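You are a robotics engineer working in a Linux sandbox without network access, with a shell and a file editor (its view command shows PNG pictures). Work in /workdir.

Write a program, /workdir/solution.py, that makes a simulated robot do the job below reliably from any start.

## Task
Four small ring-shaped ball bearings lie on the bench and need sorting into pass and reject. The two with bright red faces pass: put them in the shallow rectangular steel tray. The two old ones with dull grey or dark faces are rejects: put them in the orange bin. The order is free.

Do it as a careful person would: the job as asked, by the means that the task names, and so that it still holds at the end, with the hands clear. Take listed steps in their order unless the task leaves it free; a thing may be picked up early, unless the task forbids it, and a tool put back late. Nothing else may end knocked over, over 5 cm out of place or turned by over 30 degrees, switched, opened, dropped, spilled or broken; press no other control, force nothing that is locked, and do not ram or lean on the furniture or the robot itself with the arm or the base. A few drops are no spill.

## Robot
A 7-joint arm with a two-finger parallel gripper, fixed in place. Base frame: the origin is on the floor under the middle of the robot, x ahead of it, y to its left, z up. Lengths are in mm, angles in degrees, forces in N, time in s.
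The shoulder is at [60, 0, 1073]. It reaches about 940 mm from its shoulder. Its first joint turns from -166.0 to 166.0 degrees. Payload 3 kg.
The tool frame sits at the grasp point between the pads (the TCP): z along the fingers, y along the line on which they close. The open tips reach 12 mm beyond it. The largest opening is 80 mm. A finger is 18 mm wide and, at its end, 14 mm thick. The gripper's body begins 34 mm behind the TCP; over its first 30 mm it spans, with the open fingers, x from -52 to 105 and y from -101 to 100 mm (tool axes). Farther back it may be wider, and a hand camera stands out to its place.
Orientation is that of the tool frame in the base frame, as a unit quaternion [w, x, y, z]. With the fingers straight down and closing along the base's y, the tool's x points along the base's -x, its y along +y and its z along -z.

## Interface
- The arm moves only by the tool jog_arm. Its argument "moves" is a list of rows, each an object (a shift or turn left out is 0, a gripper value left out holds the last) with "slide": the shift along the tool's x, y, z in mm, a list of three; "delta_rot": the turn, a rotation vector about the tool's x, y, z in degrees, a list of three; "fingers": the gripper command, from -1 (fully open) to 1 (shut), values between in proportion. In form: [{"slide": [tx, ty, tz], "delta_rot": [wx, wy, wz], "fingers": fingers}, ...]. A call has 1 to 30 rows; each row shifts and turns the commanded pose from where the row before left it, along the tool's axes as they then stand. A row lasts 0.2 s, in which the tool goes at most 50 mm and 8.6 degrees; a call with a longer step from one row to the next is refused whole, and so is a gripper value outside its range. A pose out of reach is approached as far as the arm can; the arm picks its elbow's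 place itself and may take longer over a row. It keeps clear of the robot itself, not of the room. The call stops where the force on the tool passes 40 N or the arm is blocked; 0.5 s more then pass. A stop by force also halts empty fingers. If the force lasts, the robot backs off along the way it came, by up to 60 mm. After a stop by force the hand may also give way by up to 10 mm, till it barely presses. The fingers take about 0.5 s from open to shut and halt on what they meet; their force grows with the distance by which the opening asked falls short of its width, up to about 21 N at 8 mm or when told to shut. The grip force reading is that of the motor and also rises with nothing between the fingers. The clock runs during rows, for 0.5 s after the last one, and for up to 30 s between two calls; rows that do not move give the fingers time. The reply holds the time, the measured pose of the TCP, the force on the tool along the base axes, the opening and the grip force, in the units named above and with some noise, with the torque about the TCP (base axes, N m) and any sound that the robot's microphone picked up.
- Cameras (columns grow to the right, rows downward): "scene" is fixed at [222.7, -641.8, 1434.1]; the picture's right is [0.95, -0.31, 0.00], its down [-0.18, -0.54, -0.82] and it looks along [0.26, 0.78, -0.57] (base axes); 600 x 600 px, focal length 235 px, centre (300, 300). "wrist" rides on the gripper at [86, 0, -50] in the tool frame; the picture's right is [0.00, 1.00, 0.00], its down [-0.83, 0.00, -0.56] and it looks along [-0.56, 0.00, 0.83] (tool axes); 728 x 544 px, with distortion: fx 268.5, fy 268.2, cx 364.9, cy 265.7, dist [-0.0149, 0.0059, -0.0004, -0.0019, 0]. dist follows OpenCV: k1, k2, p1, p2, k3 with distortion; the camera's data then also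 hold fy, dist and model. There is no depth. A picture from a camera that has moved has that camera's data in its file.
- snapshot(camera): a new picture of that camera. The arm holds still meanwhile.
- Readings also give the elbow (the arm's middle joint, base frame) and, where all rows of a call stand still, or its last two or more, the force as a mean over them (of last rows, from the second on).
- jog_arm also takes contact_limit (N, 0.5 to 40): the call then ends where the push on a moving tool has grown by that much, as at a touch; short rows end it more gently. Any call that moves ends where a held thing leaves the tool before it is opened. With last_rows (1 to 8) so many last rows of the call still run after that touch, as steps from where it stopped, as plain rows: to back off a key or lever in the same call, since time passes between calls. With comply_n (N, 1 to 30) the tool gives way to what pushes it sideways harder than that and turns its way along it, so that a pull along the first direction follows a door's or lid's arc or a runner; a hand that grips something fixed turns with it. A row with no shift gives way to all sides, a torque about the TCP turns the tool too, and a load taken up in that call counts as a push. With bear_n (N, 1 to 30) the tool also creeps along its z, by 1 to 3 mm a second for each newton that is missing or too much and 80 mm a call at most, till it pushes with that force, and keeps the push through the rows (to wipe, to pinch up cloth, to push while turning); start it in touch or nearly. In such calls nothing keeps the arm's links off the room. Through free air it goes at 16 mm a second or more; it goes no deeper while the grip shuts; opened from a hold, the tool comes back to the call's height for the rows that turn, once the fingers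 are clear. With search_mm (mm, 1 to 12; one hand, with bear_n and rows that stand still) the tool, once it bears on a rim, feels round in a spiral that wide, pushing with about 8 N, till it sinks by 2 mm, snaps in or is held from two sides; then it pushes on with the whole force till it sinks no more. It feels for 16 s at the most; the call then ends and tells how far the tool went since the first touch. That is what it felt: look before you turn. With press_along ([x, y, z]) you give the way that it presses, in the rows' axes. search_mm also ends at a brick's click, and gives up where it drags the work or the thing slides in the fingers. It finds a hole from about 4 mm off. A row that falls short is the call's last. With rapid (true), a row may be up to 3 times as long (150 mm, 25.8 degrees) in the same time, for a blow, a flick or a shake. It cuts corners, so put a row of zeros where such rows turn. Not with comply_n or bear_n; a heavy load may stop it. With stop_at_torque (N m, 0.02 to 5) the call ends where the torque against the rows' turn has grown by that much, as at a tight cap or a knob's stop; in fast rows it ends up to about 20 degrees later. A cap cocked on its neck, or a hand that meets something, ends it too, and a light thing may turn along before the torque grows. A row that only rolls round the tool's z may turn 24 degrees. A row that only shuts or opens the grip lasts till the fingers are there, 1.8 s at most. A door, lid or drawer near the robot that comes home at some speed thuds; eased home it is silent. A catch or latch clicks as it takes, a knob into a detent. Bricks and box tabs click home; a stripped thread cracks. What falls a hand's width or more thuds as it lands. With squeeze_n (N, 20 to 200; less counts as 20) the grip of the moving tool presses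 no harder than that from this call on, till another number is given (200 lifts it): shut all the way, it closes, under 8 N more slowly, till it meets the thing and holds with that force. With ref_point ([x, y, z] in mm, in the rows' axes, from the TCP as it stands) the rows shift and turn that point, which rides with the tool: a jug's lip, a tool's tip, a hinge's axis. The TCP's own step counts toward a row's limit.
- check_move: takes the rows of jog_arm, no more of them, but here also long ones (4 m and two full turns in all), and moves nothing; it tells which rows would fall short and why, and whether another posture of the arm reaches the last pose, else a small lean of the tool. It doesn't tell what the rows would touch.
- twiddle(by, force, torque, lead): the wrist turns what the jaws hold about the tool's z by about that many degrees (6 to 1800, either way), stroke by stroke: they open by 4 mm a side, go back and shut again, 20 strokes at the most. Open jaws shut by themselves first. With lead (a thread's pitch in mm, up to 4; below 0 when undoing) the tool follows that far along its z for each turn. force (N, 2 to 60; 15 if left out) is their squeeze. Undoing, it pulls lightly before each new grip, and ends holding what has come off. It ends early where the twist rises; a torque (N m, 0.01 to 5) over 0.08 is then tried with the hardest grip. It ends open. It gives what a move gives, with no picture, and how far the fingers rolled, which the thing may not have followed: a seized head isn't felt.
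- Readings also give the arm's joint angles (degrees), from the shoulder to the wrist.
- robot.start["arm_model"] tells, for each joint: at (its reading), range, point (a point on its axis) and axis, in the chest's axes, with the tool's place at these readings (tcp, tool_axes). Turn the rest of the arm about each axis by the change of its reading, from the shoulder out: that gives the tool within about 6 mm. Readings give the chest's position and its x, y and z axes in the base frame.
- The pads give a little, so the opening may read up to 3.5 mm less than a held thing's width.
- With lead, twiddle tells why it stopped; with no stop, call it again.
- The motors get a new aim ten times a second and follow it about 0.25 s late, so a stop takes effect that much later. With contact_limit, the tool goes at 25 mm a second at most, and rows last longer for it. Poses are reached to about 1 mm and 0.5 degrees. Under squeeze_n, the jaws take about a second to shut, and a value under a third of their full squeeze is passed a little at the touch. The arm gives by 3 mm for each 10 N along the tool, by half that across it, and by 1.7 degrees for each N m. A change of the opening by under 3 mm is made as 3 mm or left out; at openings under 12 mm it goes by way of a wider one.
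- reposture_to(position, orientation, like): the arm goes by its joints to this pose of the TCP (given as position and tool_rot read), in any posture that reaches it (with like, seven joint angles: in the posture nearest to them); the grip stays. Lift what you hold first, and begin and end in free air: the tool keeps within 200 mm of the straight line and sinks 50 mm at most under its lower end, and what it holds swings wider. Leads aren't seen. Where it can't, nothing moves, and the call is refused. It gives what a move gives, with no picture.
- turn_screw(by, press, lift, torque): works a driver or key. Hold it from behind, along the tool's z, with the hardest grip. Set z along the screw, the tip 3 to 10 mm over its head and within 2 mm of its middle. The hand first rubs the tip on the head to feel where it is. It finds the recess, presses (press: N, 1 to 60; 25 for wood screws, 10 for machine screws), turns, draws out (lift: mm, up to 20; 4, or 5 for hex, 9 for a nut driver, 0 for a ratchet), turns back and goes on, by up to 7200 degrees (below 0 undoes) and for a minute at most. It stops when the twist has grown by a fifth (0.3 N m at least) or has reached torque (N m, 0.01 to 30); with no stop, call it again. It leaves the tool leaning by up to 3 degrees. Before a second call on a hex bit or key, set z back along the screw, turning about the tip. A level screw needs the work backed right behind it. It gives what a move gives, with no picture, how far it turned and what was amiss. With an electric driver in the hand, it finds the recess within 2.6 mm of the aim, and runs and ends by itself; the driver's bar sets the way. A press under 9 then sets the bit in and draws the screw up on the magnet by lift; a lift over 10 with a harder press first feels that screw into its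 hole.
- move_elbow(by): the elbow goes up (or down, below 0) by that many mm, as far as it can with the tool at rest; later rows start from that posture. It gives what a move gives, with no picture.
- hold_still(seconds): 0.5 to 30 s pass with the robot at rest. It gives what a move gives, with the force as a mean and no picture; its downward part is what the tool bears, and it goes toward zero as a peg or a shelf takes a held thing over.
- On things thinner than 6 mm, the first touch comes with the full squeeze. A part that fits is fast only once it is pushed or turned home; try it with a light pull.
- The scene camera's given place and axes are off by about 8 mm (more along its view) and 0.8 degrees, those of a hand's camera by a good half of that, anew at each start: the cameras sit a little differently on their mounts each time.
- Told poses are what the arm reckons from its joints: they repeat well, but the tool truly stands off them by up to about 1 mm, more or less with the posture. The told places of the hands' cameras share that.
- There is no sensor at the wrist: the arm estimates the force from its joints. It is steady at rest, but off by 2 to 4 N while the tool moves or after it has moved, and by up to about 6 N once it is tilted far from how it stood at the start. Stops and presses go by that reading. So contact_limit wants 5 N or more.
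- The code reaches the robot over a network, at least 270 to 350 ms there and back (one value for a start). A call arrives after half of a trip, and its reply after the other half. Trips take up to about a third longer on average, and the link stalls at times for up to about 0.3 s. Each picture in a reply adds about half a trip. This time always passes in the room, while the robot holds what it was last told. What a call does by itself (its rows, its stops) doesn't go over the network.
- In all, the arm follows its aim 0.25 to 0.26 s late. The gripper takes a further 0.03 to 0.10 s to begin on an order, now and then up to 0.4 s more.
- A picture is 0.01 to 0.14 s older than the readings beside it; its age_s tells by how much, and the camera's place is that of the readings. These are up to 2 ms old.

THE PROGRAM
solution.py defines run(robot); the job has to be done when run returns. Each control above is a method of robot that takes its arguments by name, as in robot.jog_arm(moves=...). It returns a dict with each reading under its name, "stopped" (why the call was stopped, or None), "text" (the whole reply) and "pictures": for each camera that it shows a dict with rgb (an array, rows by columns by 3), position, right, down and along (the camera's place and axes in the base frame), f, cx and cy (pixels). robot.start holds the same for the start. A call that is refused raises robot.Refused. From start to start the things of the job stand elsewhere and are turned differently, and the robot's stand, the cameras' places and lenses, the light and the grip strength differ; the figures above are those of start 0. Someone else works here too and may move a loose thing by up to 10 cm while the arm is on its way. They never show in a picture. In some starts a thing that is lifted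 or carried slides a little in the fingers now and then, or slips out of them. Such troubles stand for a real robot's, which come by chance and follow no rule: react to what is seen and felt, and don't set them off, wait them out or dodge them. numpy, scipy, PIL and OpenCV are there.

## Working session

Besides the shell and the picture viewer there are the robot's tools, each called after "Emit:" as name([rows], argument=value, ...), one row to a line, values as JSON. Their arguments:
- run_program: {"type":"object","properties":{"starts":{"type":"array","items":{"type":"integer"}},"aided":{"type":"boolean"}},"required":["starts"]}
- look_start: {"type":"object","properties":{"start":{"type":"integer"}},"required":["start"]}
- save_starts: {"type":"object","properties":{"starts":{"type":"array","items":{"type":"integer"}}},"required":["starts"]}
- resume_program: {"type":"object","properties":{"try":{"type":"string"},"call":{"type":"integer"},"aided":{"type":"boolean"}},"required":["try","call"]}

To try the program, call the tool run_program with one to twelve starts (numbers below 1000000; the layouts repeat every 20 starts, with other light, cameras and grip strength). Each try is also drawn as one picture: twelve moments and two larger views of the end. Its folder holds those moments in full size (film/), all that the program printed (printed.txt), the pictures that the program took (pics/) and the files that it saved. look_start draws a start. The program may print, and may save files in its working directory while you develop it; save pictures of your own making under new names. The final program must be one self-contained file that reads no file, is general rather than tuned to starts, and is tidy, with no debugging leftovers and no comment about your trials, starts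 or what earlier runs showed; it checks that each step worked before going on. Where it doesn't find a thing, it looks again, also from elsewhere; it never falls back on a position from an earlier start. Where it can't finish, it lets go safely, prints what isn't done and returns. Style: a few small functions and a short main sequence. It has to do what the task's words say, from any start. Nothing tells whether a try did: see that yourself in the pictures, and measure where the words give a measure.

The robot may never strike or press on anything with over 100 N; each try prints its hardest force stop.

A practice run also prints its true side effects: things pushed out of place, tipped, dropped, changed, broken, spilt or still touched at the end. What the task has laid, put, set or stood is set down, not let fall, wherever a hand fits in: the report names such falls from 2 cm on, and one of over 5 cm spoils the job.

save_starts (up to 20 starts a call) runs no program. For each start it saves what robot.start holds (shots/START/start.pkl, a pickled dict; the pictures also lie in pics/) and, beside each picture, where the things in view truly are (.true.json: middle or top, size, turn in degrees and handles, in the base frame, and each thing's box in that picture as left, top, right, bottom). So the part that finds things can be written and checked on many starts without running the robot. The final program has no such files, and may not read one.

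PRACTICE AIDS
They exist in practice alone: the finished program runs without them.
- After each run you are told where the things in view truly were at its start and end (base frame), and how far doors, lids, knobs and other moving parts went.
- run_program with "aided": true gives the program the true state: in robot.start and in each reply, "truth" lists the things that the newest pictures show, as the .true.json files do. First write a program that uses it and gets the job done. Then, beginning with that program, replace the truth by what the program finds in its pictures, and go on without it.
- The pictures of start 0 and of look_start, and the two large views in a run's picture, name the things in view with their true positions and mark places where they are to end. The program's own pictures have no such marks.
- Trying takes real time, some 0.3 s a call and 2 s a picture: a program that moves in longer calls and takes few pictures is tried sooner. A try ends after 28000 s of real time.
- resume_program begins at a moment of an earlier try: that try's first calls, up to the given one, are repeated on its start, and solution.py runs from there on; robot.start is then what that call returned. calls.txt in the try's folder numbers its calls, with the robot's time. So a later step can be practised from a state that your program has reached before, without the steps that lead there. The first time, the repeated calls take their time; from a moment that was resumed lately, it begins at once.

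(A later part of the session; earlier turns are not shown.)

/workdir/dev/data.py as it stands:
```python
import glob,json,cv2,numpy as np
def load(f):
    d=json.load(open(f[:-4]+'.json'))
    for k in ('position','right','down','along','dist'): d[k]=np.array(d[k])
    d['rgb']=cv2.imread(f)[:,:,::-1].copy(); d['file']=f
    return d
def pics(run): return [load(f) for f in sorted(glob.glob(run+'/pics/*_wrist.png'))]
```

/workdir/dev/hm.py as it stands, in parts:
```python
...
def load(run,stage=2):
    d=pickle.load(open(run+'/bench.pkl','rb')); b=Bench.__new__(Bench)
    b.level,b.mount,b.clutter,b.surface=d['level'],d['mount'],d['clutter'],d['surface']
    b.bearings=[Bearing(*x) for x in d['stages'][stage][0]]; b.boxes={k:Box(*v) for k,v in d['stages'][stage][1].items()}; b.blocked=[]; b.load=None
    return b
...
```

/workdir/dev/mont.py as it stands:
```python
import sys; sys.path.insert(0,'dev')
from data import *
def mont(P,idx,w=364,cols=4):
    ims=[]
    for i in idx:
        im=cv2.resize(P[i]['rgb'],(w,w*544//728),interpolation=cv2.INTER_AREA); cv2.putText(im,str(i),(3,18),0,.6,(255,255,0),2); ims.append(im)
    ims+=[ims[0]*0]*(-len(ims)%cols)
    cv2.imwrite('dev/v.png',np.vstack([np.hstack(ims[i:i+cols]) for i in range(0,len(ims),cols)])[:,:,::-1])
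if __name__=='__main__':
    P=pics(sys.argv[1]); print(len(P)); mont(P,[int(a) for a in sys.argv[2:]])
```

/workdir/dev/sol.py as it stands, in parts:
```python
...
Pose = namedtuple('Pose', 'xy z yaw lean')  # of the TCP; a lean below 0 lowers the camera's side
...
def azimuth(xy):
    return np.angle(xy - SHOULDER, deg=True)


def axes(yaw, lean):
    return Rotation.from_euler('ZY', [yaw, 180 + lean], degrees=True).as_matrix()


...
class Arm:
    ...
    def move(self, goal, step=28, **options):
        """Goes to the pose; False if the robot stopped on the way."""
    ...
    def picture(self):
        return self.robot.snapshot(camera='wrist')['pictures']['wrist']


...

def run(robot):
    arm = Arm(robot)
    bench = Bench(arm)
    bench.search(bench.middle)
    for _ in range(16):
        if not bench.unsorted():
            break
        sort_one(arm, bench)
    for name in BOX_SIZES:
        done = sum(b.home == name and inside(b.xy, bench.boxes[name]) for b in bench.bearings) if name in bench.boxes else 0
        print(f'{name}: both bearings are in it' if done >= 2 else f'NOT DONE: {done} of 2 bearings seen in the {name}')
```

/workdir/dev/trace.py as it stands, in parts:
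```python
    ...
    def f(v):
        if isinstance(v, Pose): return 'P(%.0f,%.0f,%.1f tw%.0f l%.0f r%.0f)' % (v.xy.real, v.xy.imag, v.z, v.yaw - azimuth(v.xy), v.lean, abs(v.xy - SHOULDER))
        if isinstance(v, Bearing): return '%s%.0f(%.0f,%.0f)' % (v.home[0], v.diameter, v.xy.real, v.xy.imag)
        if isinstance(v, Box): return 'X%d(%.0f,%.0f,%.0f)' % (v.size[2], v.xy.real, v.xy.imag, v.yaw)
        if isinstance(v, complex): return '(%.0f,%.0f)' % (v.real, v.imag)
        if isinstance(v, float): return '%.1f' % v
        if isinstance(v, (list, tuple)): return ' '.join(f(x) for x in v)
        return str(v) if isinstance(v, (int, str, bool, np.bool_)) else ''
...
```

Emit:
run_program(starts=[27,28,29,30,31,33,34])

```text
start 27: the program ran to its end; ended at 300 s after 158 calls; force stops 0; side effects: none; picture: runs/013_start27/film.png
truly, at the start (base frame, mm): red-sealed bearing middle [104.0, 653.0, 886.0], turned -163.0 degrees; steel parts tray middle [116.0, 804.0, 891.0], turned -135.0 degrees; red-sealed bearing middle [405.0, 588.0, 886.0], turned -24.0 degrees; old bearing middle [367.0, 521.0, 887.0], turned -114.0 degrees; orange parts bin middle [543.0, 290.0, 915.0], turned 141.0 degrees; old bearing middle [462.0, 463.0, 887.0], turned -77.0 degrees
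truly, at the end (base frame, mm): red-sealed bearing middle [141.0, 823.0, 890.0], turned -163.0 degrees; steel parts tray middle [116.0, 804.0, 891.0], turned -135.0 degrees; red-sealed bearing middle [97.0, 786.0, 890.0], turned 2.0 degrees; orange parts bin middle [543.0, 290.0, 915.0], turned 141.0 degrees; fitted regulator middle [276.0, 913.0, 1022.0], turned -45.0 degrees; regulator screw middle [267.0, 937.0, 1009.0], turned -45.0 degrees; regulator screw middle [300.0, 903.0, 1009.0], turned -45.0 degrees; clean alternator middle [297.0, 933.0, 956.0], turned -45.0 degrees; ribbed pulley middle [449.0, 774.0, 1017.0], turned -25.0 degrees; upper middle drawer middle [80.0, 826.0, 736.0], slid to 0.0 (shut 0.0, open 320.0); pulley-up alternator middle [449.0, 774.0, 956.0], turned -25.0 degrees
truly, parts that move: upper right drawer slides from 0 (shut) to 320 (open) mm: 0 at the start, 0 to 0 on the way, 0 at the end; upper middle drawer slides from 0 (shut) to 320 (open) mm: 0 at the start, 0 to 0 on the way, 0 at the end; vice jaw slides from 0 (shut) to 90 (open) mm: 30 at the start, 30 to 30 on the way, 30 at the end; lamp switch turns from -12 (shut) to 12 (open) degrees: 12 at the start, 12 to 12 on the way, 12 at the end; charger switch turns from -12 (shut) to 12 (open) degrees: -12 at the start, -12 to -12 on the way, -12 at the end; vice handle turns from 0 (shut) to 6480 (open) degrees: 2160 at the start, 2160 to 2160 on the way, 2160 at the end; lower right drawer slides from 0 (shut) to 320 (open) mm: 0 at the start, 0 to 0 on the way, 0 at the end; lower middle drawer slides from 0 (shut) to 320 (open) mm: 0 at the start, 0 to 0 on the way, 0 at the end
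tray: both bearings are in it
bin: both bearings are in it

start 28: the program crashed; ended at 395 s after 360 calls; force stops 0; side effects: none; picture: runs/013_start28/film.png
truly, at the start (base frame, mm): red-sealed bearing middle [111.0, 643.0, 886.0], turned 122.0 degrees; steel parts tray middle [0.0, 788.0, 891.0], turned -33.0 degrees; red-sealed bearing middle [292.0, 622.0, 886.0], turned 111.0 degrees; old bearing middle [194.0, 871.0, 887.0], turned 50.0 degrees; orange parts bin middle [503.0, 398.0, 915.0], turned 78.0 degrees; old bearing middle [339.0, 445.0, 887.0], turned -39.0 degrees
truly, at the end (base frame, mm): red-sealed bearing middle [111.0, 643.0, 886.0], turned 122.0 degrees; steel parts tray middle [0.0, 788.0, 891.0], turned -33.0 degrees; red-sealed bearing middle [292.0, 622.0, 886.0], turned 111.0 degrees; old bearing middle [194.0, 871.0, 887.0], turned 50.0 degrees; orange parts bin middle [503.0, 398.0, 915.0], turned 78.0 degrees; old bearing middle [339.0, 445.0, 887.0], turned -39.0 degrees
  return _methods._mean(a, axis=axis, dtype=dtype,
  ret = ret.dtype.type(ret / rcount)
solution.py:188: RuntimeWarning: invalid value encountered in divide
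  x = base / np.linalg.norm(base)
solution.py:157: RuntimeWarning: invalid value encountered in divide
  return flat(ray) / np.maximum(ray[..., 2], 1e-3)
solution.py:168: RuntimeWarning: invalid value encountered in cast
  pixel = np.floor(xyz(self.project(flat(points), points[:, 2]), 0) / 3).clip(-1, [244, 165, 0]).astype(int)
Traceback (most recent call last):
  File "solution.py", line 606, in run
    bench.search(bench.middle)
    ~~~~~~~~~~~~^^^^^^^^^^^^^^
  File "solution.py", line 484, in search
    view, left = self.inspect(target, twist), np.array(list(self.surface))
                 ~~~~~~~~~~~~^^^^^^^^^^^^^^^
  File "solution.py", line 631, in w
    t = time.process_time(); r = fn(*a, **k)
                                 ~~^^^^^^^^^
  File "solution.py", line 470, in inspect
    self.note_shapes(left, right)
    ~~~~~~~~~~~~~~~~^^^^^^^^^^^^^
  File "solution.py", line 442, in note_shapes
    np.minimum.at(depth, index, distance)
    ~~~~~~~~~~~~~^^^^^^^^^^^^^^^^^^^^^^^^
IndexError: index -9223372036854775808 is out of bounds for axis 0 with size 166

start 29: the program ran to its end; ended at 278 s after 139 calls; force stops 0; side effects: none; picture: runs/013_start29/film.png
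truly, at the start (base frame, mm): red-sealed bearing middle [100.0, 511.0, 886.0], turned -30.0 degrees; steel parts tray middle [11.0, 690.0, 891.0], turned 116.0 degrees; red-sealed bearing middle [307.0, 561.0, 886.0], turned 84.0 degrees; old bearing middle [76.0, 576.0, 887.0], turned -129.0 degrees; orange parts bin middle [503.0, 270.0, 915.0], turned -106.0 degrees; old bearing middle [228.0, 371.0, 887.0], turned -85.0 degrees
truly, at the end (base frame, mm): red-sealed bearing middle [-2.0, 722.0, 890.0], turned -31.0 degrees; steel parts tray middle [11.0, 690.0, 891.0], turned 116.0 degrees; red-sealed bearing middle [22.0, 670.0, 890.0], turned 81.0 degrees; old bearing middle [510.0, 300.0, 890.0], turned 163.0 degrees; orange parts bin middle [504.0, 270.0, 915.0], turned -106.0 degrees; old bearing middle [497.0, 245.0, 890.0], turned -129.0 degrees; fitted regulator middle [241.0, 807.0, 1022.0], turned -45.0 degrees; regulator screw middle [232.0, 830.0, 1009.0], turned -45.0 degrees; regulator screw middle [265.0, 797.0, 1009.0], turned -45.0 degrees; clean alternator middle [262.0, 827.0, 956.0], turned -45.0 degrees; upper middle drawer middle [45.0, 720.0, 736.0], slid to 0.0 (shut 0.0, open 320.0); sealed white parts bag middle [-110.0, 1040.0, 904.0]
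truly, parts that move: vice jaw slides from 0 (shut) to 90 (open) mm: 30 at the start, 30 to 30 on the way, 30 at the end; upper right drawer slides from 0 (shut) to 320 (open) mm: 0 at the start, 0 to 0 on the way, 0 at the end; vice handle turns from 0 (shut) to 6480 (open) degrees: 2160 at the start, 2160 to 2160 on the way, 2160 at the end; lamp switch turns from -12 (shut) to 12 (open) degrees: 12 at the start, 12 to 12 on the way, 12 at the end; charger switch turns from -12 (shut) to 12 (open) degrees: -12 at the start, -12 to -12 on the way, -12 at the end; upper middle drawer slides from 0 (shut) to 320 (open) mm: 0 at the start, 0 to 0 on the way, 0 at the end; lower right drawer slides from 0 (shut) to 320 (open) mm: 0 at the start, 0 to 0 on the way, 0 at the end; lower middle drawer slides from 0 (shut) to 320 (open) mm: 0 at the start, 0 to 0 on the way, 0 at the end
tray: both bearings are in it
bin: both bearings are in it

start 30: the program ran to its end; ended at 262 s after 134 calls; force stops 0; side effects: none; picture: runs/013_start30/film.png
truly, at the start (base frame, mm): red-sealed bearing middle [291.0, 632.0, 886.0], turned -12.0 degrees; steel parts tray middle [-19.0, 838.0, 891.0], turned 123.0 degrees; red-sealed bearing middle [477.0, 485.0, 886.0], turned -5.0 degrees; old bearing middle [99.0, 578.0, 887.0], turned 176.0 degrees; orange parts bin middle [366.0, 345.0, 915.0], turned -49.0 degrees; old bearing middle [214.0, 466.0, 887.0], turned 160.0 degrees; shaft nut middle [413.0, 739.0, 1026.0], turned -25.0 degrees; ribbed pulley middle [413.0, 739.0, 1017.0], turned -25.0 degrees; regulator screw middle [264.0, 868.0, 1009.0], turned -45.0 degrees; fitted regulator middle [241.0, 878.0, 1022.0], turned -45.0 degrees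; pulley-up alternator middle [414.0, 739.0, 956.0], turned -25.0 degrees; regulator screw middle [231.0, 901.0, 1009.0], turned -45.0 degrees
truly, at the end (base frame, mm): red-sealed bearing middle [291.0, 632.0, 886.0], turned -12.0 degrees; steel parts tray middle [-19.0, 838.0, 891.0], turned 123.0 degrees; red-sealed bearing middle [477.0, 485.0, 886.0], turned -5.0 degrees; old bearing middle [99.0, 578.0, 887.0], turned 176.0 degrees; orange parts bin middle [366.0, 345.0, 915.0], turned -49.0 degrees; old bearing middle [214.0, 466.0, 887.0], turned 160.0 degrees; vice handle middle [902.0, 315.0, 942.0], turned to 2160.0 degrees (shut 0.0, open 6480.0); vice jaw middle [840.0, 376.0, 958.0], slid to 30.0 (shut 0.0, open 90.0); rusty rotor middle [596.0, 554.0, 929.0], turned -45.0 degrees
truly, parts that move: upper middle drawer slides from 0 (shut) to 320 (open) mm: 0 at the start, 0 to 0 on the way, 0 at the end; upper right drawer slides from 0 (shut) to 320 (open) mm: 0 at the start, 0 to 0 on the way, 0 at the end; vice jaw slides from 0 (shut) to 90 (open) mm: 30 at the start, 30 to 30 on the way, 30 at the end; vice handle turns from 0 (shut) to 6480 (open) degrees: 2160 at the start, 2160 to 2160 on the way, 2160 at the end; lamp switch turns from -12 (shut) to 12 (open) degrees: 12 at the start, 12 to 12 on the way, 12 at the end; charger switch turns from -12 (shut) to 12 (open) degrees: -12 at the start, -12 to -12 on the way, -12 at the end
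NOT DONE: 0 of 2 bearings seen in the tray
NOT DONE: 0 of 2 bearings seen in the bin

start 31: the program ran to its end; ended at 337 s after 182 calls; force stops 1, the hardest at 40 N; side effects: none; picture: runs/013_start31/film.png
truly, at the start (base frame, mm): red-sealed bearing middle [290.0, 435.0, 886.0], turned 51.0 degrees; steel parts tray middle [-24.0, 880.0, 891.0], turned 160.0 degrees; red-sealed bearing middle [210.0, 721.0, 886.0], turned 174.0 degrees; old bearing middle [184.0, 871.0, 887.0], turned -146.0 degrees; orange parts bin middle [427.0, 432.0, 915.0], turned 50.0 degrees; old bearing middle [292.0, 559.0, 887.0], turned 177.0 degrees
truly, at the end (base frame, mm): red-sealed bearing middle [6.0, 872.0, 890.0], turned 101.0 degrees; steel parts tray middle [-24.0, 880.0, 891.0], turned 160.0 degrees; red-sealed bearing middle [-47.0, 884.0, 890.0], turned -168.0 degrees; old bearing middle [430.0, 461.0, 890.0], turned -78.0 degrees; orange parts bin middle [427.0, 432.0, 915.0], turned 50.0 degrees; old bearing middle [413.0, 412.0, 890.0], turned 108.0 degrees; fitted regulator middle [276.0, 913.0, 1022.0], turned -45.0 degrees; regulator screw middle [267.0, 937.0, 1009.0], turned -45.0 degrees; upper middle drawer middle [80.0, 826.0, 736.0], slid to 0.0 (shut 0.0, open 320.0); sealed white parts bag middle [-75.0, 1146.0, 904.0]; clean alternator middle [297.0, 933.0, 956.0], turned -45.0 degrees; black screwdriver middle [-164.0, 1102.0, 892.0], turned 10.0 degrees
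truly, parts that move: upper right drawer slides from 0 (shut) to 320 (open) mm: 0 at the start, 0 to 0 on the way, 0 at the end; upper middle drawer slides from 0 (shut) to 320 (open) mm: 0 at the start, 0 to 0 on the way, 0 at the end; red case latch turns from 0 (shut) to 80 (open) degrees: 0 at the start, 0 to 0 on the way, 0 at the end; lower right drawer slides from 0 (shut) to 320 (open) mm: 0 at the start, 0 to 0 on the way, 0 at the end; lower middle drawer slides from 0 (shut) to 320 (open) mm: 0 at the start, 0 to 0 on the way, 0 at the end
tray: both bearings are in it
bin: both bearings are in it

start 33: the program ran to its end; ended at 319 s after 167 calls; force stops 0; side effects: none; picture: runs/013_start33/film.png
truly, at the start (base frame, mm): red-sealed bearing middle [107.0, 583.0, 886.0], turned -21.0 degrees; steel parts tray middle [6.0, 826.0, 891.0], turned 176.0 degrees; red-sealed bearing middle [363.0, 549.0, 886.0], turned 27.0 degrees; old bearing middle [311.0, 619.0, 887.0], turned 20.0 degrees; orange parts bin middle [472.0, 372.0, 915.0], turned -126.0 degrees; old bearing middle [295.0, 412.0, 887.0], turned -82.0 degrees
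truly, at the end (base frame, mm): red-sealed bearing middle [-20.0, 829.0, 890.0], turned 7.0 degrees; steel parts tray middle [6.0, 826.0, 891.0], turned 176.0 degrees; red-sealed bearing middle [35.0, 822.0, 890.0], turned 9.0 degrees; old bearing middle [490.0, 395.0, 890.0], turned -45.0 degrees; orange parts bin middle [472.0, 372.0, 915.0], turned -126.0 degrees; old bearing middle [460.0, 351.0, 890.0], turned -160.0 degrees; regulator screw middle [267.0, 866.0, 1009.0], turned -45.0 degrees; fitted regulator middle [277.0, 842.0, 1022.0], turned -45.0 degrees; clean alternator middle [297.0, 863.0, 956.0], turned -45.0 degrees; sealed white parts bag middle [-75.0, 1076.0, 904.0]; black screwdriver middle [-163.0, 1031.0, 892.0], turned 10.0 degrees; upper middle drawer middle [80.0, 756.0, 736.0], slid to 0.0 (shut 0.0, open 320.0)
truly, parts that move: upper middle drawer slides from 0 (shut) to 320 (open) mm: 0 at the start, 0 to 0 on the way, 0 at the end; upper right drawer slides from 0 (shut) to 320 (open) mm: 0 at the start, 0 to 0 on the way, 0 at the end; lower right drawer slides from 0 (shut) to 320 (open) mm: 0 at the start, 0 to 0 on the way, 0 at the end; vice jaw slides from 0 (shut) to 90 (open) mm: 30 at the start, 30 to 30 on the way, 30 at the end; vice handle turns from 0 (shut) to 6480 (open) degrees: 2160 at the start, 2160 to 2160 on the way, 2160 at the end; lamp switch turns from -12 (shut) to 12 (open) degrees: 12 at the start, 12 to 12 on the way, 12 at the end; charger switch turns from -12 (shut) to 12 (open) degrees: -12 at the start, -12 to -12 on the way, -12 at the end; lower middle drawer slides from 0 (shut) to 320 (open) mm: 0 at the start, 0 to 0 on the way, 0 at the end
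tray: both bearings are in it
bin: both bearings are in it

start 34: the program crashed; ended at 565 s after 493 calls; force stops 0; side effects: none; picture: runs/013_start34/film.png
truly, at the start (base frame, mm): red-sealed bearing middle [145.0, 605.0, 886.0], turned 73.0 degrees; steel parts tray middle [77.0, 762.0, 891.0], turned -21.0 degrees; red-sealed bearing middle [322.0, 458.0, 886.0], turned -110.0 degrees; old bearing middle [332.0, 588.0, 887.0], turned -81.0 degrees; orange parts bin middle [461.0, 473.0, 915.0], turned -56.0 degrees; old bearing middle [206.0, 570.0, 887.0], turned 129.0 degrees
truly, at the end (base frame, mm): red-sealed bearing middle [145.0, 605.0, 886.0], turned 73.0 degrees; steel parts tray middle [77.0, 762.0, 891.0], turned -21.0 degrees; red-sealed bearing middle [322.0, 458.0, 886.0], turned -110.0 degrees; old bearing middle [332.0, 588.0, 887.0], turned -81.0 degrees; orange parts bin middle [461.0, 473.0, 915.0], turned -56.0 degrees; old bearing middle [206.0, 570.0, 887.0], turned 129.0 degrees
solution.py:188: RuntimeWarning: invalid value encountered in divide
  x = base / np.linalg.norm(base)
  return _methods._mean(a, axis=axis, dtype=dtype,
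  ret = ret.dtype.type(ret / rcount)
solution.py:157: RuntimeWarning: invalid value encountered in divide
  return flat(ray) / np.maximum(ray[..., 2], 1e-3)
solution.py:168: RuntimeWarning: invalid value encountered in cast
  pixel = np.floor(xyz(self.project(flat(points), points[:, 2]), 0) / 3).clip(-1, [244, 165, 0]).astype(int)
Traceback (most recent call last):
  File "solution.py", line 606, in run
    bench.search(bench.middle)
    ~~~~~~~~~~~~^^^^^^^^^^^^^^
  File "solution.py", line 484, in search
    view, left = self.inspect(target, twist), np.array(list(self.surface))
                 ~~~~~~~~~~~~^^^^^^^^^^^^^^^
  File "solution.py", line 631, in w
    t = time.process_time(); r = fn(*a, **k)
                                 ~~^^^^^^^^^
  File "solution.py", line 470, in inspect
    self.note_shapes(left, right)
    ~~~~~~~~~~~~~~~~^^^^^^^^^^^^^
  File "solution.py", line 442, in note_shapes
    np.minimum.at(depth, index, distance)
    ~~~~~~~~~~~~~^^^^^^^^^^^^^^^^^^^^^^^^
IndexError: index -9223372036854775808 is out of bounds for axis 0 with size 166
```

```bash
cd /workdir && for s in 28 30 34; do echo == $s; head -7 runs/013_start$s/log.txt | cut -c1-220; done; echo; grep -v "inspect\|glance" runs/013_start31/log.txt | cut -c1-200; python - <<'E'
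import sys; sys.path.insert(0,'dev')
from mont import *
P=[]
for s in (28,30,34): P+=pics('runs/013_start%d'%s)[:4]
mont(P,range(12))
E
```

```text
== 28
6 p2 move P(373,550,1162.5 tw-55 l20 r633) -> True P(-86,458,1192.3 tw-107 l3 r481) None[-0.4, -0.7, 0.0]
8 p3 move P(204,459,1096.9 tw-17 l-25 r481) -> True P(-66,464,1185.2 tw-100 l1 r480) None[-0.4, -0.4, -2.7]
9 p4 move P(149,620,1082.3 tw13 l10 r626) -> True P(-64,465,1184.6 tw-99 l1 r481) None[0.2, 0.3, -0.7]
11 p5 move P(54,621,1162.5 tw65 l20 r621) -> True P(-64,467,1184.3 tw-98 l1 r484) None[-0.8, -0.9, -0.8]
11 p6 __init__  ->  402.3 [ 0.  -0.2 -0.1 -0.  -0.1 -0. ]  
18 p6 move P(210,589,653.8 tw0 l12 r608) -> True P(-17,504,1072.1 tw-77 l4 r510) None[-1.2, 0.5, 0.4]
20 p7 move P(-30,536,1072.1 tw-78 l4 r544) -> True P(-18,504,1072.5 tw-77 l4 r510) None[-0.5, 0.5, -0.1]
== 30
16 p6 __init__  ->  879.9 [ 0.5  4.  -4.2 -0.5 -0.1  0.3] b52(212,466) b46(98,577) t40(289,631) t46(474,483) X70(367,345,131)
27 p8 inspect (250,550) 0 ->  b52(213,466) t46(475,484) b44(98,577) t40(290,631) X70(367,345,131)
32 p10 inspect (250,750) 0 ->  t40(289,632) b52(213,466) t46(475,484) b44(98,577) X70(367,345,131)
39 p12 inspect (200,450) 0 ->  b52(213,465) t46(475,483) b44(98,577) t40(289,630) X70(366,344,131)
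46 p14 inspect (500,400) 0 ->  t46(476,484) t40(290,632) b52(213,465) b44(98,577) X70(366,344,131)
56 p16 inspect (0,700) 0 ->  b46(98,577) t40(288,632) t46(476,484) b52(213,465) X70(366,344,131)
64 p18 inspect (450,700) 0 ->  t40(290,632) b46(98,577) t46(476,484) b52(213,465) X70(366,344,131)
== 34
5 p2 move P(402,571,1184.4 tw-56 l20 r666) -> True P(-121,448,1263.9 tw-112 l1 r483) None[-0.8, 0.0, 0.7]
7 p3 move P(230,486,1118.7 tw-18 l-25 r515) -> True P(-120,448,1263.8 tw-112 l1 r483) None[-0.5, 1.0, 1.0]
9 p4 move P(180,649,1104.2 tw14 l10 r660) -> True P(-120,448,1263.8 tw-112 l1 r483) None[-0.6, 0.9, 1.0]
10 p5 move P(86,654,1184.4 tw65 l20 r654) -> True P(-120,448,1263.9 tw-112 l1 r483) None[-0.5, 1.0, 1.0]
10 p6 __init__  ->  901.0 [0. 0. 0. 0. 0. 0.]  
17 p6 move P(262,638,1152.4 tw0 l12 r670) -> True P(-120,448,1263.9 tw-112 l1 r483) None[-0.5, 1.0, 0.9]
19 p7 move P(-120,483,1263.9 tw-110 l1 r516) -> True P(-120,448,1263.9 tw-112 l1 r483) None[-0.5, 1.0, 0.9]

16 p6 __init__  ->  879.9 [-0.3  1.1 -0.   0.4  0.2 -0. ] t46(210,719) b46(185,869) b52(292,558) t40(290,434) X70(429,430,50)
48 p11 feel_down P(292,558,891.9 tw0 l0 r605) -> 0.0 P(292,558,891.9 tw0 l0 r605)[0.5, -1.3, 0.2]
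51 p11 grip 0 ->  49.3
51 p11 pick  b50(292,558) -> True 
69 p12 feel_down P(412,411,915.9 tw-50 l0 r541) -> -0.5 P(412,412,915.4 tw-50 l-0 r541)[0.2, -0.9, -0.6]
101 p17 feel_down P(209,716,894.8 tw0 l-30 r731) -> -0.3 P(208,716,894.5 tw-0 l-30 r731)[-0.4, -2.0, 0.9]
104 p17 grip 0 ->  45.1
104 p17 pick  t46(210,719) -> True 
122 p18 feel_down P(-46,879,899.8 tw-2 l-30 r885) -> 0.2 P(-46,879,900.0 tw-2 l-30 r885)[-0.1, -1.1, -0.7]
153 p23 feel_down P(184,867,894.8 tw-10 l-30 r875) -> -0.6 P(184,867,894.2 tw-10 l-30 r876)[-0.3, -1.5, 0.4]
156 p23 grip 0 ->  45.8
156 p23 pick  b46(185,869) -> True 
179 p24 feel_down P(423,466,915.9 tw87 l0 r591) -> -1.3 P(423,466,914.6 tw87 l0 r591)[1.4, -0.2, -0.7]
209 p29 feel_down P(288,432,894.8 tw-30 l-30 r488) -> -0.1 P(287,432,894.7 tw-30 l-30 r488)[1.2, 1.0, 0.1]
212 p29 grip 0 ->  38.5
212 p29 pick  t40(292,434) -> True 
215 p29 move P(-20,863,1013.3 tw0 l-26 r867) -> False P(254,552,964.8 tw-22 l-29 r586) stopped in row 6: the held thing left the tool; the commanded pose is [0.4, 0.1, -1.1]
242 p35 feel_down P(266,518,894.8 tw-10 l-30 r557) -> 0.5 P(266,518,895.3 tw-10 l-30 r557)[0.2, -0.9, 0.5]
245 p35 grip 0 ->  38.8
245 p35 pick  t42(268,521) -> True 
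246 p35 move P(266,518,945.0 tw-10 l-30 r557) -> False P(266,518,945.7 tw-10 l-30 r557) stopped in row 2: the held thing left the tool; the commanded pose is [0.6, -0.2, -0.2]
273 p41 move P(266,518,886.8 tw-10 l-30 r558) 0.8 -> False P(266,519,895.3 tw-10 l-30 r558) stopped in row 8: the force on the tool passed its limit at 40 N (the [0.1, -0.8, -0.3]
273 p41 feel_down P(266,518,894.8 tw-10 l-30 r558) -> 0.5 P(266,519,895.3 tw-10 l-30 r558)[0.1, -0.8, -0.3]
275 p41 grip 0 ->  38.5
275 p41 pick  t42(268,521) -> True 
279 p41 move P(-20,863,1013.3 tw0 l-26 r867) -> False P(213,630,964.9 tw-7 l-29 r648) stopped in row 6: the held thing left the tool; the commanded pose is [1.0, -1.0, -2.2]
306 p47 feel_down P(231,600,894.8 tw0 l-30 r624) -> 0.7 P(230,599,895.5 tw-0 l-30 r623)[1.6, -2.2, 0.5]
308 p47 grip 0 ->  38.8
308 p47 pick  t42(233,603) -> True 
329 p48 feel_down P(9,869,899.8 tw32 l-30 r871) -> 1.6 P(8,869,901.4 tw32 l-30 r871)[0.9, -2.3, -0.3]
```

View /workdir/dev/v.png

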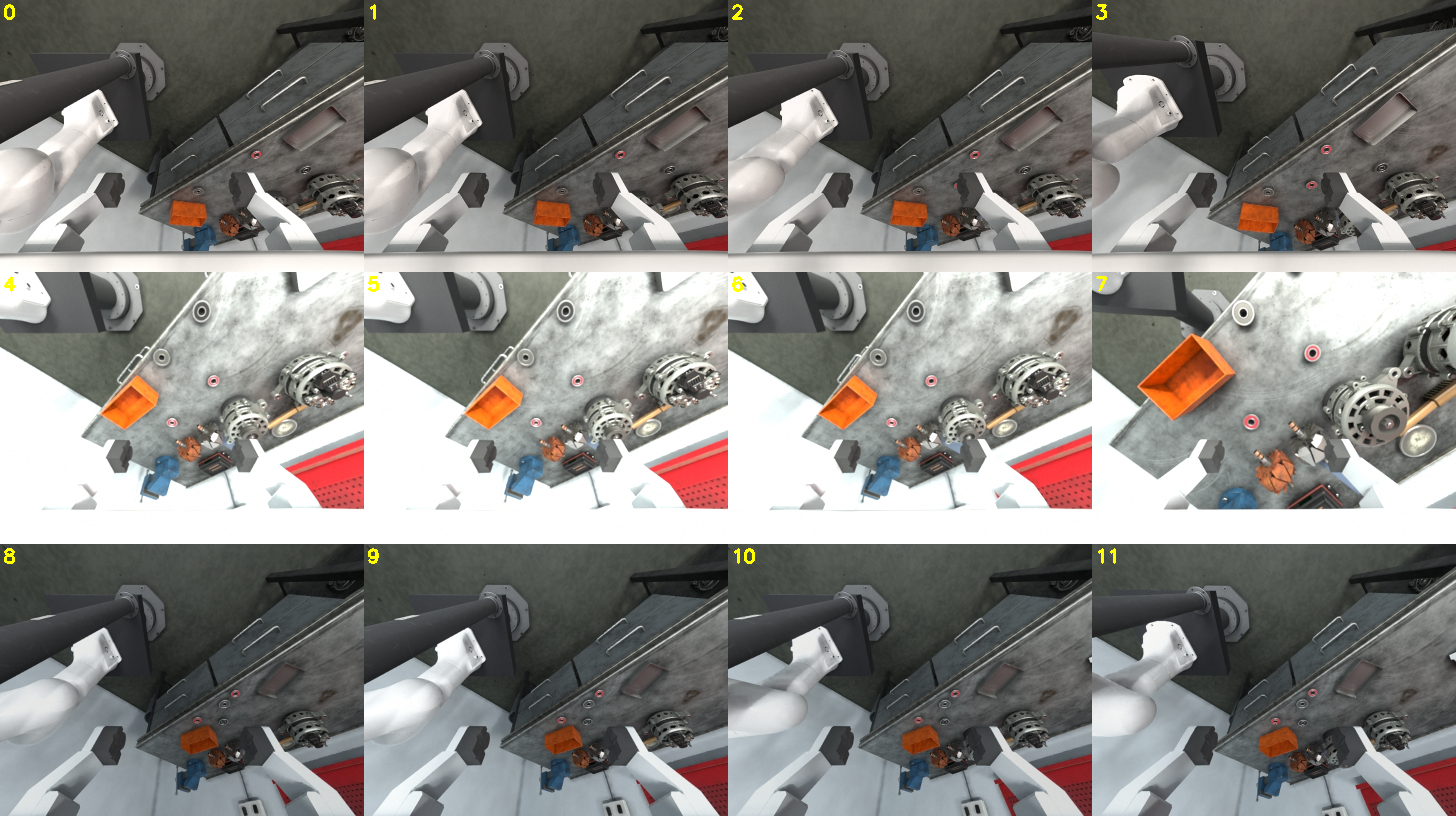

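```bash
cd /workdir && grep -c "left the tool" runs/0{08,09,11,13}*/log.txt | tr '\n' ' '; echo; ls shots | tr '\n' ' '; python - <<'E'
import pickle,glob,numpy as np
for s in sorted(int(f.split('/')[1]) for f in glob.glob('shots/*/start.pkl')):
    d=pickle.load(open(f'shots/{s}/start.pkl','rb'))
    if s==0: print([k for k in d]); print([(j['range']) for j in d['arm_model']['joints']] if 'joints' in d['arm_model'] else d['arm_model'])
    print(s,d['position'],d['tool_rot'],d.get('joint angles',d.get('joint_angles')))
E
```

```text
runs/009_start12/log.txt:0 runs/009_start6/log.txt:0 runs/011_start20/log.txt:0 runs/011_start21/log.txt:2 runs/011_start22/log.txt:4 runs/011_start23/log.txt:0 runs/011_start24/log.txt:0 runs/011_start25/log.txt:1 runs/013_start27/log.txt:0 runs/013_start28/log.txt:0 runs/013_start29/log.txt:0 runs/013_start30/log.txt:0 runs/013_start31/log.txt:3 runs/013_start33/log.txt:0 runs/013_start34/log.txt:0 
0 1 10 11 12 13 14 15 16 17 18 19 2 3 4 5 6 7 8 9 ['stopped', 'text', 'time_s', 'position', 'tool_rot', 'force', 'wrist_torque', 'width', 'finger_force', 'joint angles', 'elbow', 'chest position', 'chest axes', 'pictures', 'arm_model']
{'at': [30.14, -26.41, 2.38, 129.37, 1.09, 77.0, 32.03], 'range': [[-164.0, 164.0], [-99.0, 99.0], [-164.0, 164.0], [6.0, 174.0], [-164.0, 164.0], [-33.0, 179.0], [-209.0, 119.0]], 'point': [[60.0, 0.0, 0.0], [60.0, 0.0, 0.0], [-61.5, -70.6, 283.0], [0.6, -30.5, 319.7], [332.7, 179.1, 313.8], [332.7, 179.1, 313.8], [407.3, 225.8, 206.9]], 'axis': [[0.0, 0.0, 1.0], [-0.5022, 0.8648, 0.0], [-0.3846, -0.2234, 0.8956], [-0.5339, 0.8454, -0.0184], [0.8261, 0.5168, -0.2245], [-0.5304, 0.8478, 0.0], [0.0003, 0.0002, -1.0]], 'slides': [False, False, False, False, False, False, False], 'tcp': [407.4, 225.8, 106.9], 'tool_axes':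 [[-1.0, 0.0, -0.0003], [0.0, 1.0, 0.0002], [0.0003, 0.0002, -1.0]]}
0 [407.4, 225.7, 1180.1] [0.0, 0.0, 1.0, 0.0] [30.1, -26.4, 2.4, 129.4, 1.1, 77.0, 32.0]
1 [29.8, 490.8, 1266.6] [-0.001, 0.0, 1.0, 0.002] [43.2, -16.6, 42.3, 102.5, 11.1, 89.7, 84.3]
2 [286.9, 339.3, 1235.4] [0.0, 0.0, 1.0, 0.0] [50.9, -27.0, 4.1, 121.6, 1.9, 85.3, 54.4]
3 [340.5, 310.8, 1251.9] [0.0, -0.001, 1.0, 0.0] [42.9, -24.7, 3.9, 117.3, 1.6, 87.4, 46.3]
4 [85.5, 461.0, 1225.2] [0.0, 0.0, 1.0, 0.0] [68.2, -18.5, 15.7, 115.0, 4.9, 82.9, 82.4]
5 [536.1, 24.0, 1244.2] [0.0, 0.0, 1.0, 0.0] [0.6, -14.7, 2.0, 109.3, 0.5, 85.5, 2.5]
6 [-107.3, 473.8, 1182.3] [-0.001, -0.001, 1.0, 0.001] [67.3, -14.1, 37.8, 114.3, 8.9, 77.0, 102.3]
7 [364.9, 149.6, 1218.6] [0.001, -0.001, 1.0, 0.001] [19.5, -39.7, 4.7, 133.4, 3.0, 86.1, 22.8]
8 [69.0, 486.7, 1168.6] [0.0, -0.001, 1.0, 0.0] [64.0, -14.7, 22.4, 119.0, 5.7, 74.7, 84.2]
9 [-78.1, 461.5, 1234.8] [-0.001, 0.0, 1.0, 0.0] [77.9, -15.7, 24.6, 110.0, 6.6, 84.4, 101.1]
10 [48.1, 438.0, 1198.7] [0.0, -0.001, 1.0, 0.0] [65.0, -24.1, 21.9, 122.8, 8.9, 79.9, 83.5]
11 [312.3, 418.0, 1251.6] [0.0, -0.001, 1.0, 0.0] [56.4, -12.5, 2.2, 106.0, 0.5, 86.6, 58.4]
12 [359.0, 323.6, 1263.0] [0.0, 0.0, 1.0, 0.0] [43.5, -20.5, 3.0, 112.0, 1.0, 88.5, 46.3]
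13 [-37.8, 432.6, 1270.5] [0.0, 0.0, 1.0, 0.0] [73.7, -21.9, 22.9, 110.1, 8.3, 90.2, 95.1]
14 [341.5, 371.7, 1224.7] [-0.001, 0.0, 1.0, 0.001] [50.5, -17.0, 2.0, 114.4, 0.7, 82.6, 52.3]
15 [235.4, 399.1, 1172.9] [0.0, -0.001, 1.0, -0.001] [80.6, -23.0, -12.2, 126.9, -4.9, 75.7, 70.5]
16 [470.9, 5.7, 1162.1] [-0.001, 0.0, 1.0, 0.0] [0.9, -26.8, -0.1, 132.3, -0.1, 74.6, 0.9]
17 [356.1, 182.0, 1190.0] [0.0, -0.002, 1.0, 0.0] [26.7, -38.7, 3.6, 137.0, 2.3, 81.6, 29.1]
18 [306.4, 396.8, 1261.7] [0.0, 0.0, 1.0, 0.0] [55.7, -16.0, 2.1, 108.0, 0.6, 88.0, 57.7]
19 [84.6, 368.4, 1232.6] [0.0, 0.0, 1.0, 0.0] [74.2, -34.3, 8.7, 127.3, 4.9, 86.7, 81.0]grep: runs/008*/log.txt: No such file or directory
```

```bash
cd /workdir && python - <<'E'
s=open('/workdir/dev/sol.py').read()
s=s[:s.index('def run(robot):')]+'''
def run(robot):
    arm = Arm(robot)
    p = arm.pose; print(p, arm.state['joint angles'])
    arm.move(p._replace(xy=p.xy + 35j))
    print(arm.state['text'][:700])
    p = arm.pose
    arm.move(p._replace(yaw=p.yaw + 40))
    print(arm.pose, arm.state['joint angles'], arm.state['text'][:300])
    p = arm.pose
    arm.move(p._replace(yaw=p.yaw + 40))
    print(arm.pose, arm.state['joint angles'], arm.state['text'][:300])
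'''
open('/workdir/solution.py','w').write(s)
E
```

```text
(no output)
```

Emit:
run_program(starts=[34], aided=true)

```text
start 34: the program ran to its end; ended at 6 s after 3 calls; force stops 0; side effects: none; picture: runs/014_start34/film.png
truly, at the start (base frame, mm): red-sealed bearing middle [145.0, 605.0, 886.0], turned 73.0 degrees; steel parts tray middle [77.0, 762.0, 891.0], turned -21.0 degrees; red-sealed bearing middle [322.0, 458.0, 886.0], turned -110.0 degrees; old bearing middle [332.0, 588.0, 887.0], turned -81.0 degrees; orange parts bin middle [461.0, 473.0, 915.0], turned -56.0 degrees; old bearing middle [206.0, 570.0, 887.0], turned 129.0 degrees
truly, at the end (base frame, mm): red-sealed bearing middle [145.0, 605.0, 886.0], turned 73.0 degrees; steel parts tray middle [77.0, 762.0, 891.0], turned -21.0 degrees; red-sealed bearing middle [322.0, 458.0, 886.0], turned -110.0 degrees; old bearing middle [332.0, 588.0, 887.0], turned -81.0 degrees; orange parts bin middle [461.0, 473.0, 915.0], turned -56.0 degrees; old bearing middle [206.0, 570.0, 887.0], turned 129.0 degrees
Pose(xy=np.complex128(-150.6+381.6j), z=np.float64(1271.0), yaw=np.float64(0.00011459155902571183), lean=np.float64(-0.11459140623755681)) [43.5, -42.2, 49.3, 109.2, 30.9, 99.7, 90.1]
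time_s: 1.9
position: [-150.4, 416.6, 1271.4]
tool_rot: [0.002, 0.0, 1.0, -0.001]
force: [-1.7, -0.1, 0.9]
wrist_torque: [-0.02, -0.34, 0.07]
width: 80.0
finger_force: 0.0
joint angles: [9.9, -66.0, 51.1, 100.4, 54.5, 119.4, 71.3]
elbow: [-215.1, 17.0, 1249.0]
joints allow a turn about the tool's z of: [50.0, 0.0]
chest position: [0.1, 0.0, 1073.1]
chest axes: [[1.0, 0.0, -0.0001], [0.0, 1.0, 0.0], [0.0001, 0.0, 1.0]]
Pose(xy=np.complex128(-150.3+416.5j), z=np.float64(1271.1), yaw=np.float64(40.1327362067895), lean=np.float64(-0.03932964618009272)) [10.2, -66.0, 51.1, 100.8, 54.6, 119.1, 31.2] time_s: 4.0
position: [-150.3, 416.5, 1271.1]
tool_rot: [0.0, -0.343, 0.939, 0.001]
force: [-1.4, 1.5, 1.1]
wrist_torque: [-0.21, -0.23, 0.05]
width: 80.0
finger_force: 0.1
joint angles: [10.2, -66.0, 51.1, 100.8, 54.6, 119.1, 31.2]
elbow: [-215.0, 16.0, 1249.0]
joints allow a turn about the tool's 
Pose(xy=np.complex128(-150.5+417.1j), z=np.float64(1270.9), yaw=np.float64(80.34445251656413), lean=np.float64(-0.33664790362869246)) [10.4, -65.9, 51.2, 100.8, 54.4, 118.7, -8.8] time_s: 6.0
position: [-150.5, 417.1, 1270.9]
tool_rot: [0.003, -0.645, 0.764, 0.001]
force: [0.2, 0.6, 1.0]
wrist_torque: [-0.1, -0.05, 0.1]
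width: 80.0
finger_force: 0.1
joint angles: [10.4, -65.9, 51.2, 100.8, 54.4, 118.7, -8.8]
elbow: [-214.9, 15.0, 1249.0]
joints allow a turn about the tool's z
```

```bash
cd /workdir && head -8 runs/013_start34/calls.txt && python - <<'E'
s=open('/workdir/dev/sol.py').read()
s=s[:s.index('def run(robot):')]+'''
def run(robot):
    arm = Arm(robot)
    p = arm.pose; print(p, arm.state['joint angles'])
    g = Pose(402+571j, 1184, 0, 20)
    arm.move(g)
    print(arm.state['text'][:900])
    p = arm.pose
    heading = azimuth(p.xy)
    arm.state = robot.reposture_to(position=arm.state['position'], orientation=np.roll(Rotation.from_matrix(axes(heading, 0)).as_quat(), 1).tolist(), like=[float(heading), -20, 0, 115, 0, 85, 0])
    print(arm.pose, arm.state['joint angles'], arm.state['time_s'], arm.state['stopped'])
    arm.picture()
    for tw in (0, -60, -80, -100, -110, 100, 150, 170, 190):
        arm.move(Pose(200+600j, 1150, azimuth(200+600j) + tw, 0))
        arm.move(Pose(350+500j, 1120, azimuth(350+500j) + tw, 0))
        print(tw, np.round(arm.state['position']), arm.state['joint angles'], arm.state['elbow'])
'''
open('/workdir/solution.py','w').write(s)
E
```

```text
1 0.2 s snapshot
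2 2.5 s jog_arm
3 2.9 s snapshot
4 5.4 s jog_arm
5 5.8 s snapshot
6 7.1 s jog_arm
7 7.5 s snapshot
8 8.8 s jog_arm
```

Emit:
resume_program(try="013_start34", call=3)

```text
start 34: the program crashed; ended at 6 s after 2 calls; force stops 0; side effects: none; picture: runs/015_start34/film.png
truly, at the start (base frame, mm): red-sealed bearing middle [145.0, 605.0, 886.0], turned 73.0 degrees; steel parts tray middle [77.0, 762.0, 891.0], turned -21.0 degrees; red-sealed bearing middle [322.0, 458.0, 886.0], turned -110.0 degrees; old bearing middle [332.0, 588.0, 887.0], turned -81.0 degrees; orange parts bin middle [461.0, 473.0, 915.0], turned -56.0 degrees; old bearing middle [206.0, 570.0, 887.0], turned 129.0 degrees
truly, at the end (base frame, mm): red-sealed bearing middle [145.0, 605.0, 886.0], turned 73.0 degrees; steel parts tray middle [77.0, 762.0, 891.0], turned -21.0 degrees; red-sealed bearing middle [322.0, 458.0, 886.0], turned -110.0 degrees; old bearing middle [332.0, 588.0, 887.0], turned -81.0 degrees; orange parts bin middle [461.0, 473.0, 915.0], turned -56.0 degrees; old bearing middle [206.0, 570.0, 887.0], turned 129.0 degrees
Pose(xy=np.complex128(-150.3+416.3j), z=np.float64(1270.6), yaw=np.float64(0.0), lean=np.float64(-0.11459152082900122)) [10.1, -66.2, 51.1, 100.7, 54.5, 119.3, 71.3]
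time_s: 5.0
position: [-121.6, 447.5, 1263.9]
tool_rot: [-0.013, -0.001, 1.0, 0.0]
force: [0.0, 1.2, 1.0]
wrist_torque: [-0.04, 0.01, 0.01]
width: 80.0
finger_force: 0.0
joint angles: [-5.0, -75.0, 47.3, 98.3, 65.4, 128.3, 62.7]
elbow: [-223.7, 85.9, 1209.1]
out of reach, approached as far as the arm can: row 3 (row 3: the arm would meet the robot's body; short by 18.0 mm and 1.0 degrees)
joints allow a turn about the tool's z of: [0.0, 0.0]
chest position: [0.0, 0.1, 1073.1]
chest axes: [[1.0, -0.0001, 0.0], [0.0001, 1.0, 0.0], [0.0, 0.0, 1.0]]
Traceback (most recent call last):
  File "solution.py", line 612, in run
    arm.state = robot.reposture_to(position=arm.state['position'], orientation=np.roll(Rotation.from_matrix(axes(heading, 0)).as_quat(), 1).tolist(), like=[float(heading), -20, 0, 115, 0, 85, 0])
                ~~~~~~~~~~~~~~~~~~^^^^^^^^^^^^^^^^^^^^^^^^^^^^^^^^^^^^^^^^^^^^^^^^^^^^^^^^^^^^^^^^^^^^^^^^^^^^^^^^^^^^^^^^^^^^^^^^^^^^^^^^^^^^^^^^^^^^^^^^^^^^^^^^^^^^^^^^^^^^^^^^^^^^^^^^^^^^^^^^^
Refused: it found no way there; nothing moved
```

```bash
cd /workdir && python - <<'E'
s=open('/workdir/dev/sol.py').read()
s=s[:s.index('def run(robot):')]+'''
def run(robot):
    arm = Arm(robot)
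    p = arm.pose; print(arm.state['position'], arm.state['joint angles'])
    heading = azimuth(p.xy)
    arm.state = robot.reposture_to(position=arm.state['position'], orientation=np.roll(Rotation.from_matrix(axes(heading, 0)).as_quat(), 1).tolist(), like=[float(heading), -20, 0, 115, 0, 85, 0])
    print(arm.state['position'], arm.state['joint angles'], arm.state['time_s'], arm.state['stopped'])
    arm.picture()
    for tw in (0, -60, -80, -100, 100, 150, 170, 190, 0):
        arm.move(Pose(50+600j, 1150, azimuth(50+600j) + tw, -20))
        arm.move(Pose(350+300j, 1120, azimuth(350+300j) + tw, 20))
        print(tw, np.round(arm.state['position']), np.round(arm.state['joint angles']), np.round(arm.state['elbow']))
'''
open('/workdir/solution.py','w').write(s)
E
python - <<'E'
import re,glob
E
```

```text
(no output)
```

Emit:
run_program(starts=[34,28], aided=true)

```text
start 34: the program crashed; ended at 0 s after 1 calls; force stops 0; side effects: none; picture: runs/016_start34/film.png
truly, at the start (base frame, mm): red-sealed bearing middle [145.0, 605.0, 886.0], turned 73.0 degrees; steel parts tray middle [77.0, 762.0, 891.0], turned -21.0 degrees; red-sealed bearing middle [322.0, 458.0, 886.0], turned -110.0 degrees; old bearing middle [332.0, 588.0, 887.0], turned -81.0 degrees; orange parts bin middle [461.0, 473.0, 915.0], turned -56.0 degrees; old bearing middle [206.0, 570.0, 887.0], turned 129.0 degrees
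truly, at the end (base frame, mm): red-sealed bearing middle [145.0, 605.0, 886.0], turned 73.0 degrees; steel parts tray middle [77.0, 762.0, 891.0], turned -21.0 degrees; red-sealed bearing middle [322.0, 458.0, 886.0], turned -110.0 degrees; old bearing middle [332.0, 588.0, 887.0], turned -81.0 degrees; orange parts bin middle [461.0, 473.0, 915.0], turned -56.0 degrees; old bearing middle [206.0, 570.0, 887.0], turned 129.0 degrees
[-150.6, 381.6, 1271.0] [43.5, -42.2, 49.3, 109.2, 30.9, 99.7, 90.1]
Traceback (most recent call last):
  File "solution.py", line 608, in run
    arm.state = robot.reposture_to(position=arm.state['position'], orientation=np.roll(Rotation.from_matrix(axes(heading, 0)).as_quat(), 1).tolist(), like=[float(heading), -20, 0, 115, 0, 85, 0])
                ~~~~~~~~~~~~~~~~~~^^^^^^^^^^^^^^^^^^^^^^^^^^^^^^^^^^^^^^^^^^^^^^^^^^^^^^^^^^^^^^^^^^^^^^^^^^^^^^^^^^^^^^^^^^^^^^^^^^^^^^^^^^^^^^^^^^^^^^^^^^^^^^^^^^^^^^^^^^^^^^^^^^^^^^^^^^^^^^^^^
Refused: it found no way there; nothing moved

start 28: the program crashed; ended at 0 s after 1 calls; force stops 0; side effects: none; picture: runs/016_start28/film.png
truly, at the start (base frame, mm): red-sealed bearing middle [111.0, 643.0, 886.0], turned 122.0 degrees; steel parts tray middle [0.0, 788.0, 891.0], turned -33.0 degrees; red-sealed bearing middle [292.0, 622.0, 886.0], turned 111.0 degrees; old bearing middle [194.0, 871.0, 887.0], turned 50.0 degrees; orange parts bin middle [503.0, 398.0, 915.0], turned 78.0 degrees; old bearing middle [339.0, 445.0, 887.0], turned -39.0 degrees
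truly, at the end (base frame, mm): red-sealed bearing middle [111.0, 643.0, 886.0], turned 122.0 degrees; steel parts tray middle [0.0, 788.0, 891.0], turned -33.0 degrees; red-sealed bearing middle [292.0, 622.0, 886.0], turned 111.0 degrees; old bearing middle [194.0, 871.0, 887.0], turned 50.0 degrees; orange parts bin middle [503.0, 398.0, 915.0], turned 78.0 degrees; old bearing middle [339.0, 445.0, 887.0], turned -39.0 degrees
[-145.7, 365.6, 1197.8] [59.2, -39.8, 44.5, 124.4, 26.7, 86.7, 94.5]
Traceback (most recent call last):
  File "solution.py", line 608, in run
    arm.state = robot.reposture_to(position=arm.state['position'], orientation=np.roll(Rotation.from_matrix(axes(heading, 0)).as_quat(), 1).tolist(), like=[float(heading), -20, 0, 115, 0, 85, 0])
                ~~~~~~~~~~~~~~~~~~^^^^^^^^^^^^^^^^^^^^^^^^^^^^^^^^^^^^^^^^^^^^^^^^^^^^^^^^^^^^^^^^^^^^^^^^^^^^^^^^^^^^^^^^^^^^^^^^^^^^^^^^^^^^^^^^^^^^^^^^^^^^^^^^^^^^^^^^^^^^^^^^^^^^^^^^^^^^^^^^^
Refused: it found no way there; nothing moved
```

Emit:
save_starts(starts=[20,21,22,23,24,25,26,27,28,29,30,31,32,33,34,35,36,37,38,39])

```text
shots/20: start.pkl, pics/000_scene.true.json, pics/000_wrist.true.json
shots/21: start.pkl, pics/000_scene.true.json, pics/000_wrist.true.json
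shots/22: start.pkl, pics/000_scene.true.json, pics/000_wrist.true.json
shots/23: start.pkl, pics/000_scene.true.json, pics/000_wrist.true.json
shots/24: start.pkl, pics/000_scene.true.json, pics/000_wrist.true.json
shots/25: start.pkl, pics/000_scene.true.json, pics/000_wrist.true.json
shots/26: start.pkl, pics/000_scene.true.json, pics/000_wrist.true.json
shots/27: start.pkl, pics/000_scene.true.json, pics/000_wrist.true.json
shots/28: start.pkl, pics/000_scene.true.json, pics/000_wrist.true.json
shots/29: start.pkl, pics/000_scene.true.json, pics/000_wrist.true.json
shots/30: start.pkl, pics/000_scene.true.json, pics/000_wrist.true.json
shots/31: start.pkl, pics/000_scene.true.json, pics/000_wrist.true.json
shots/32: start.pkl, pics/000_scene.true.json, pics/000_wrist.true.json
shots/33: start.pkl, pics/000_scene.true.json, pics/000_wrist.true.json
shots/34: start.pkl, pics/000_scene.true.json, pics/000_wrist.true.json
shots/35: start.pkl, pics/000_scene.true.json, pics/000_wrist.true.json
shots/36: start.pkl, pics/000_scene.true.json, pics/000_wrist.true.json
shots/37: start.pkl, pics/000_scene.true.json, pics/000_wrist.true.json
shots/38: start.pkl, pics/000_scene.true.json, pics/000_wrist.true.json
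shots/39: start.pkl, pics/000_scene.true.json, pics/000_wrist.true.json
```

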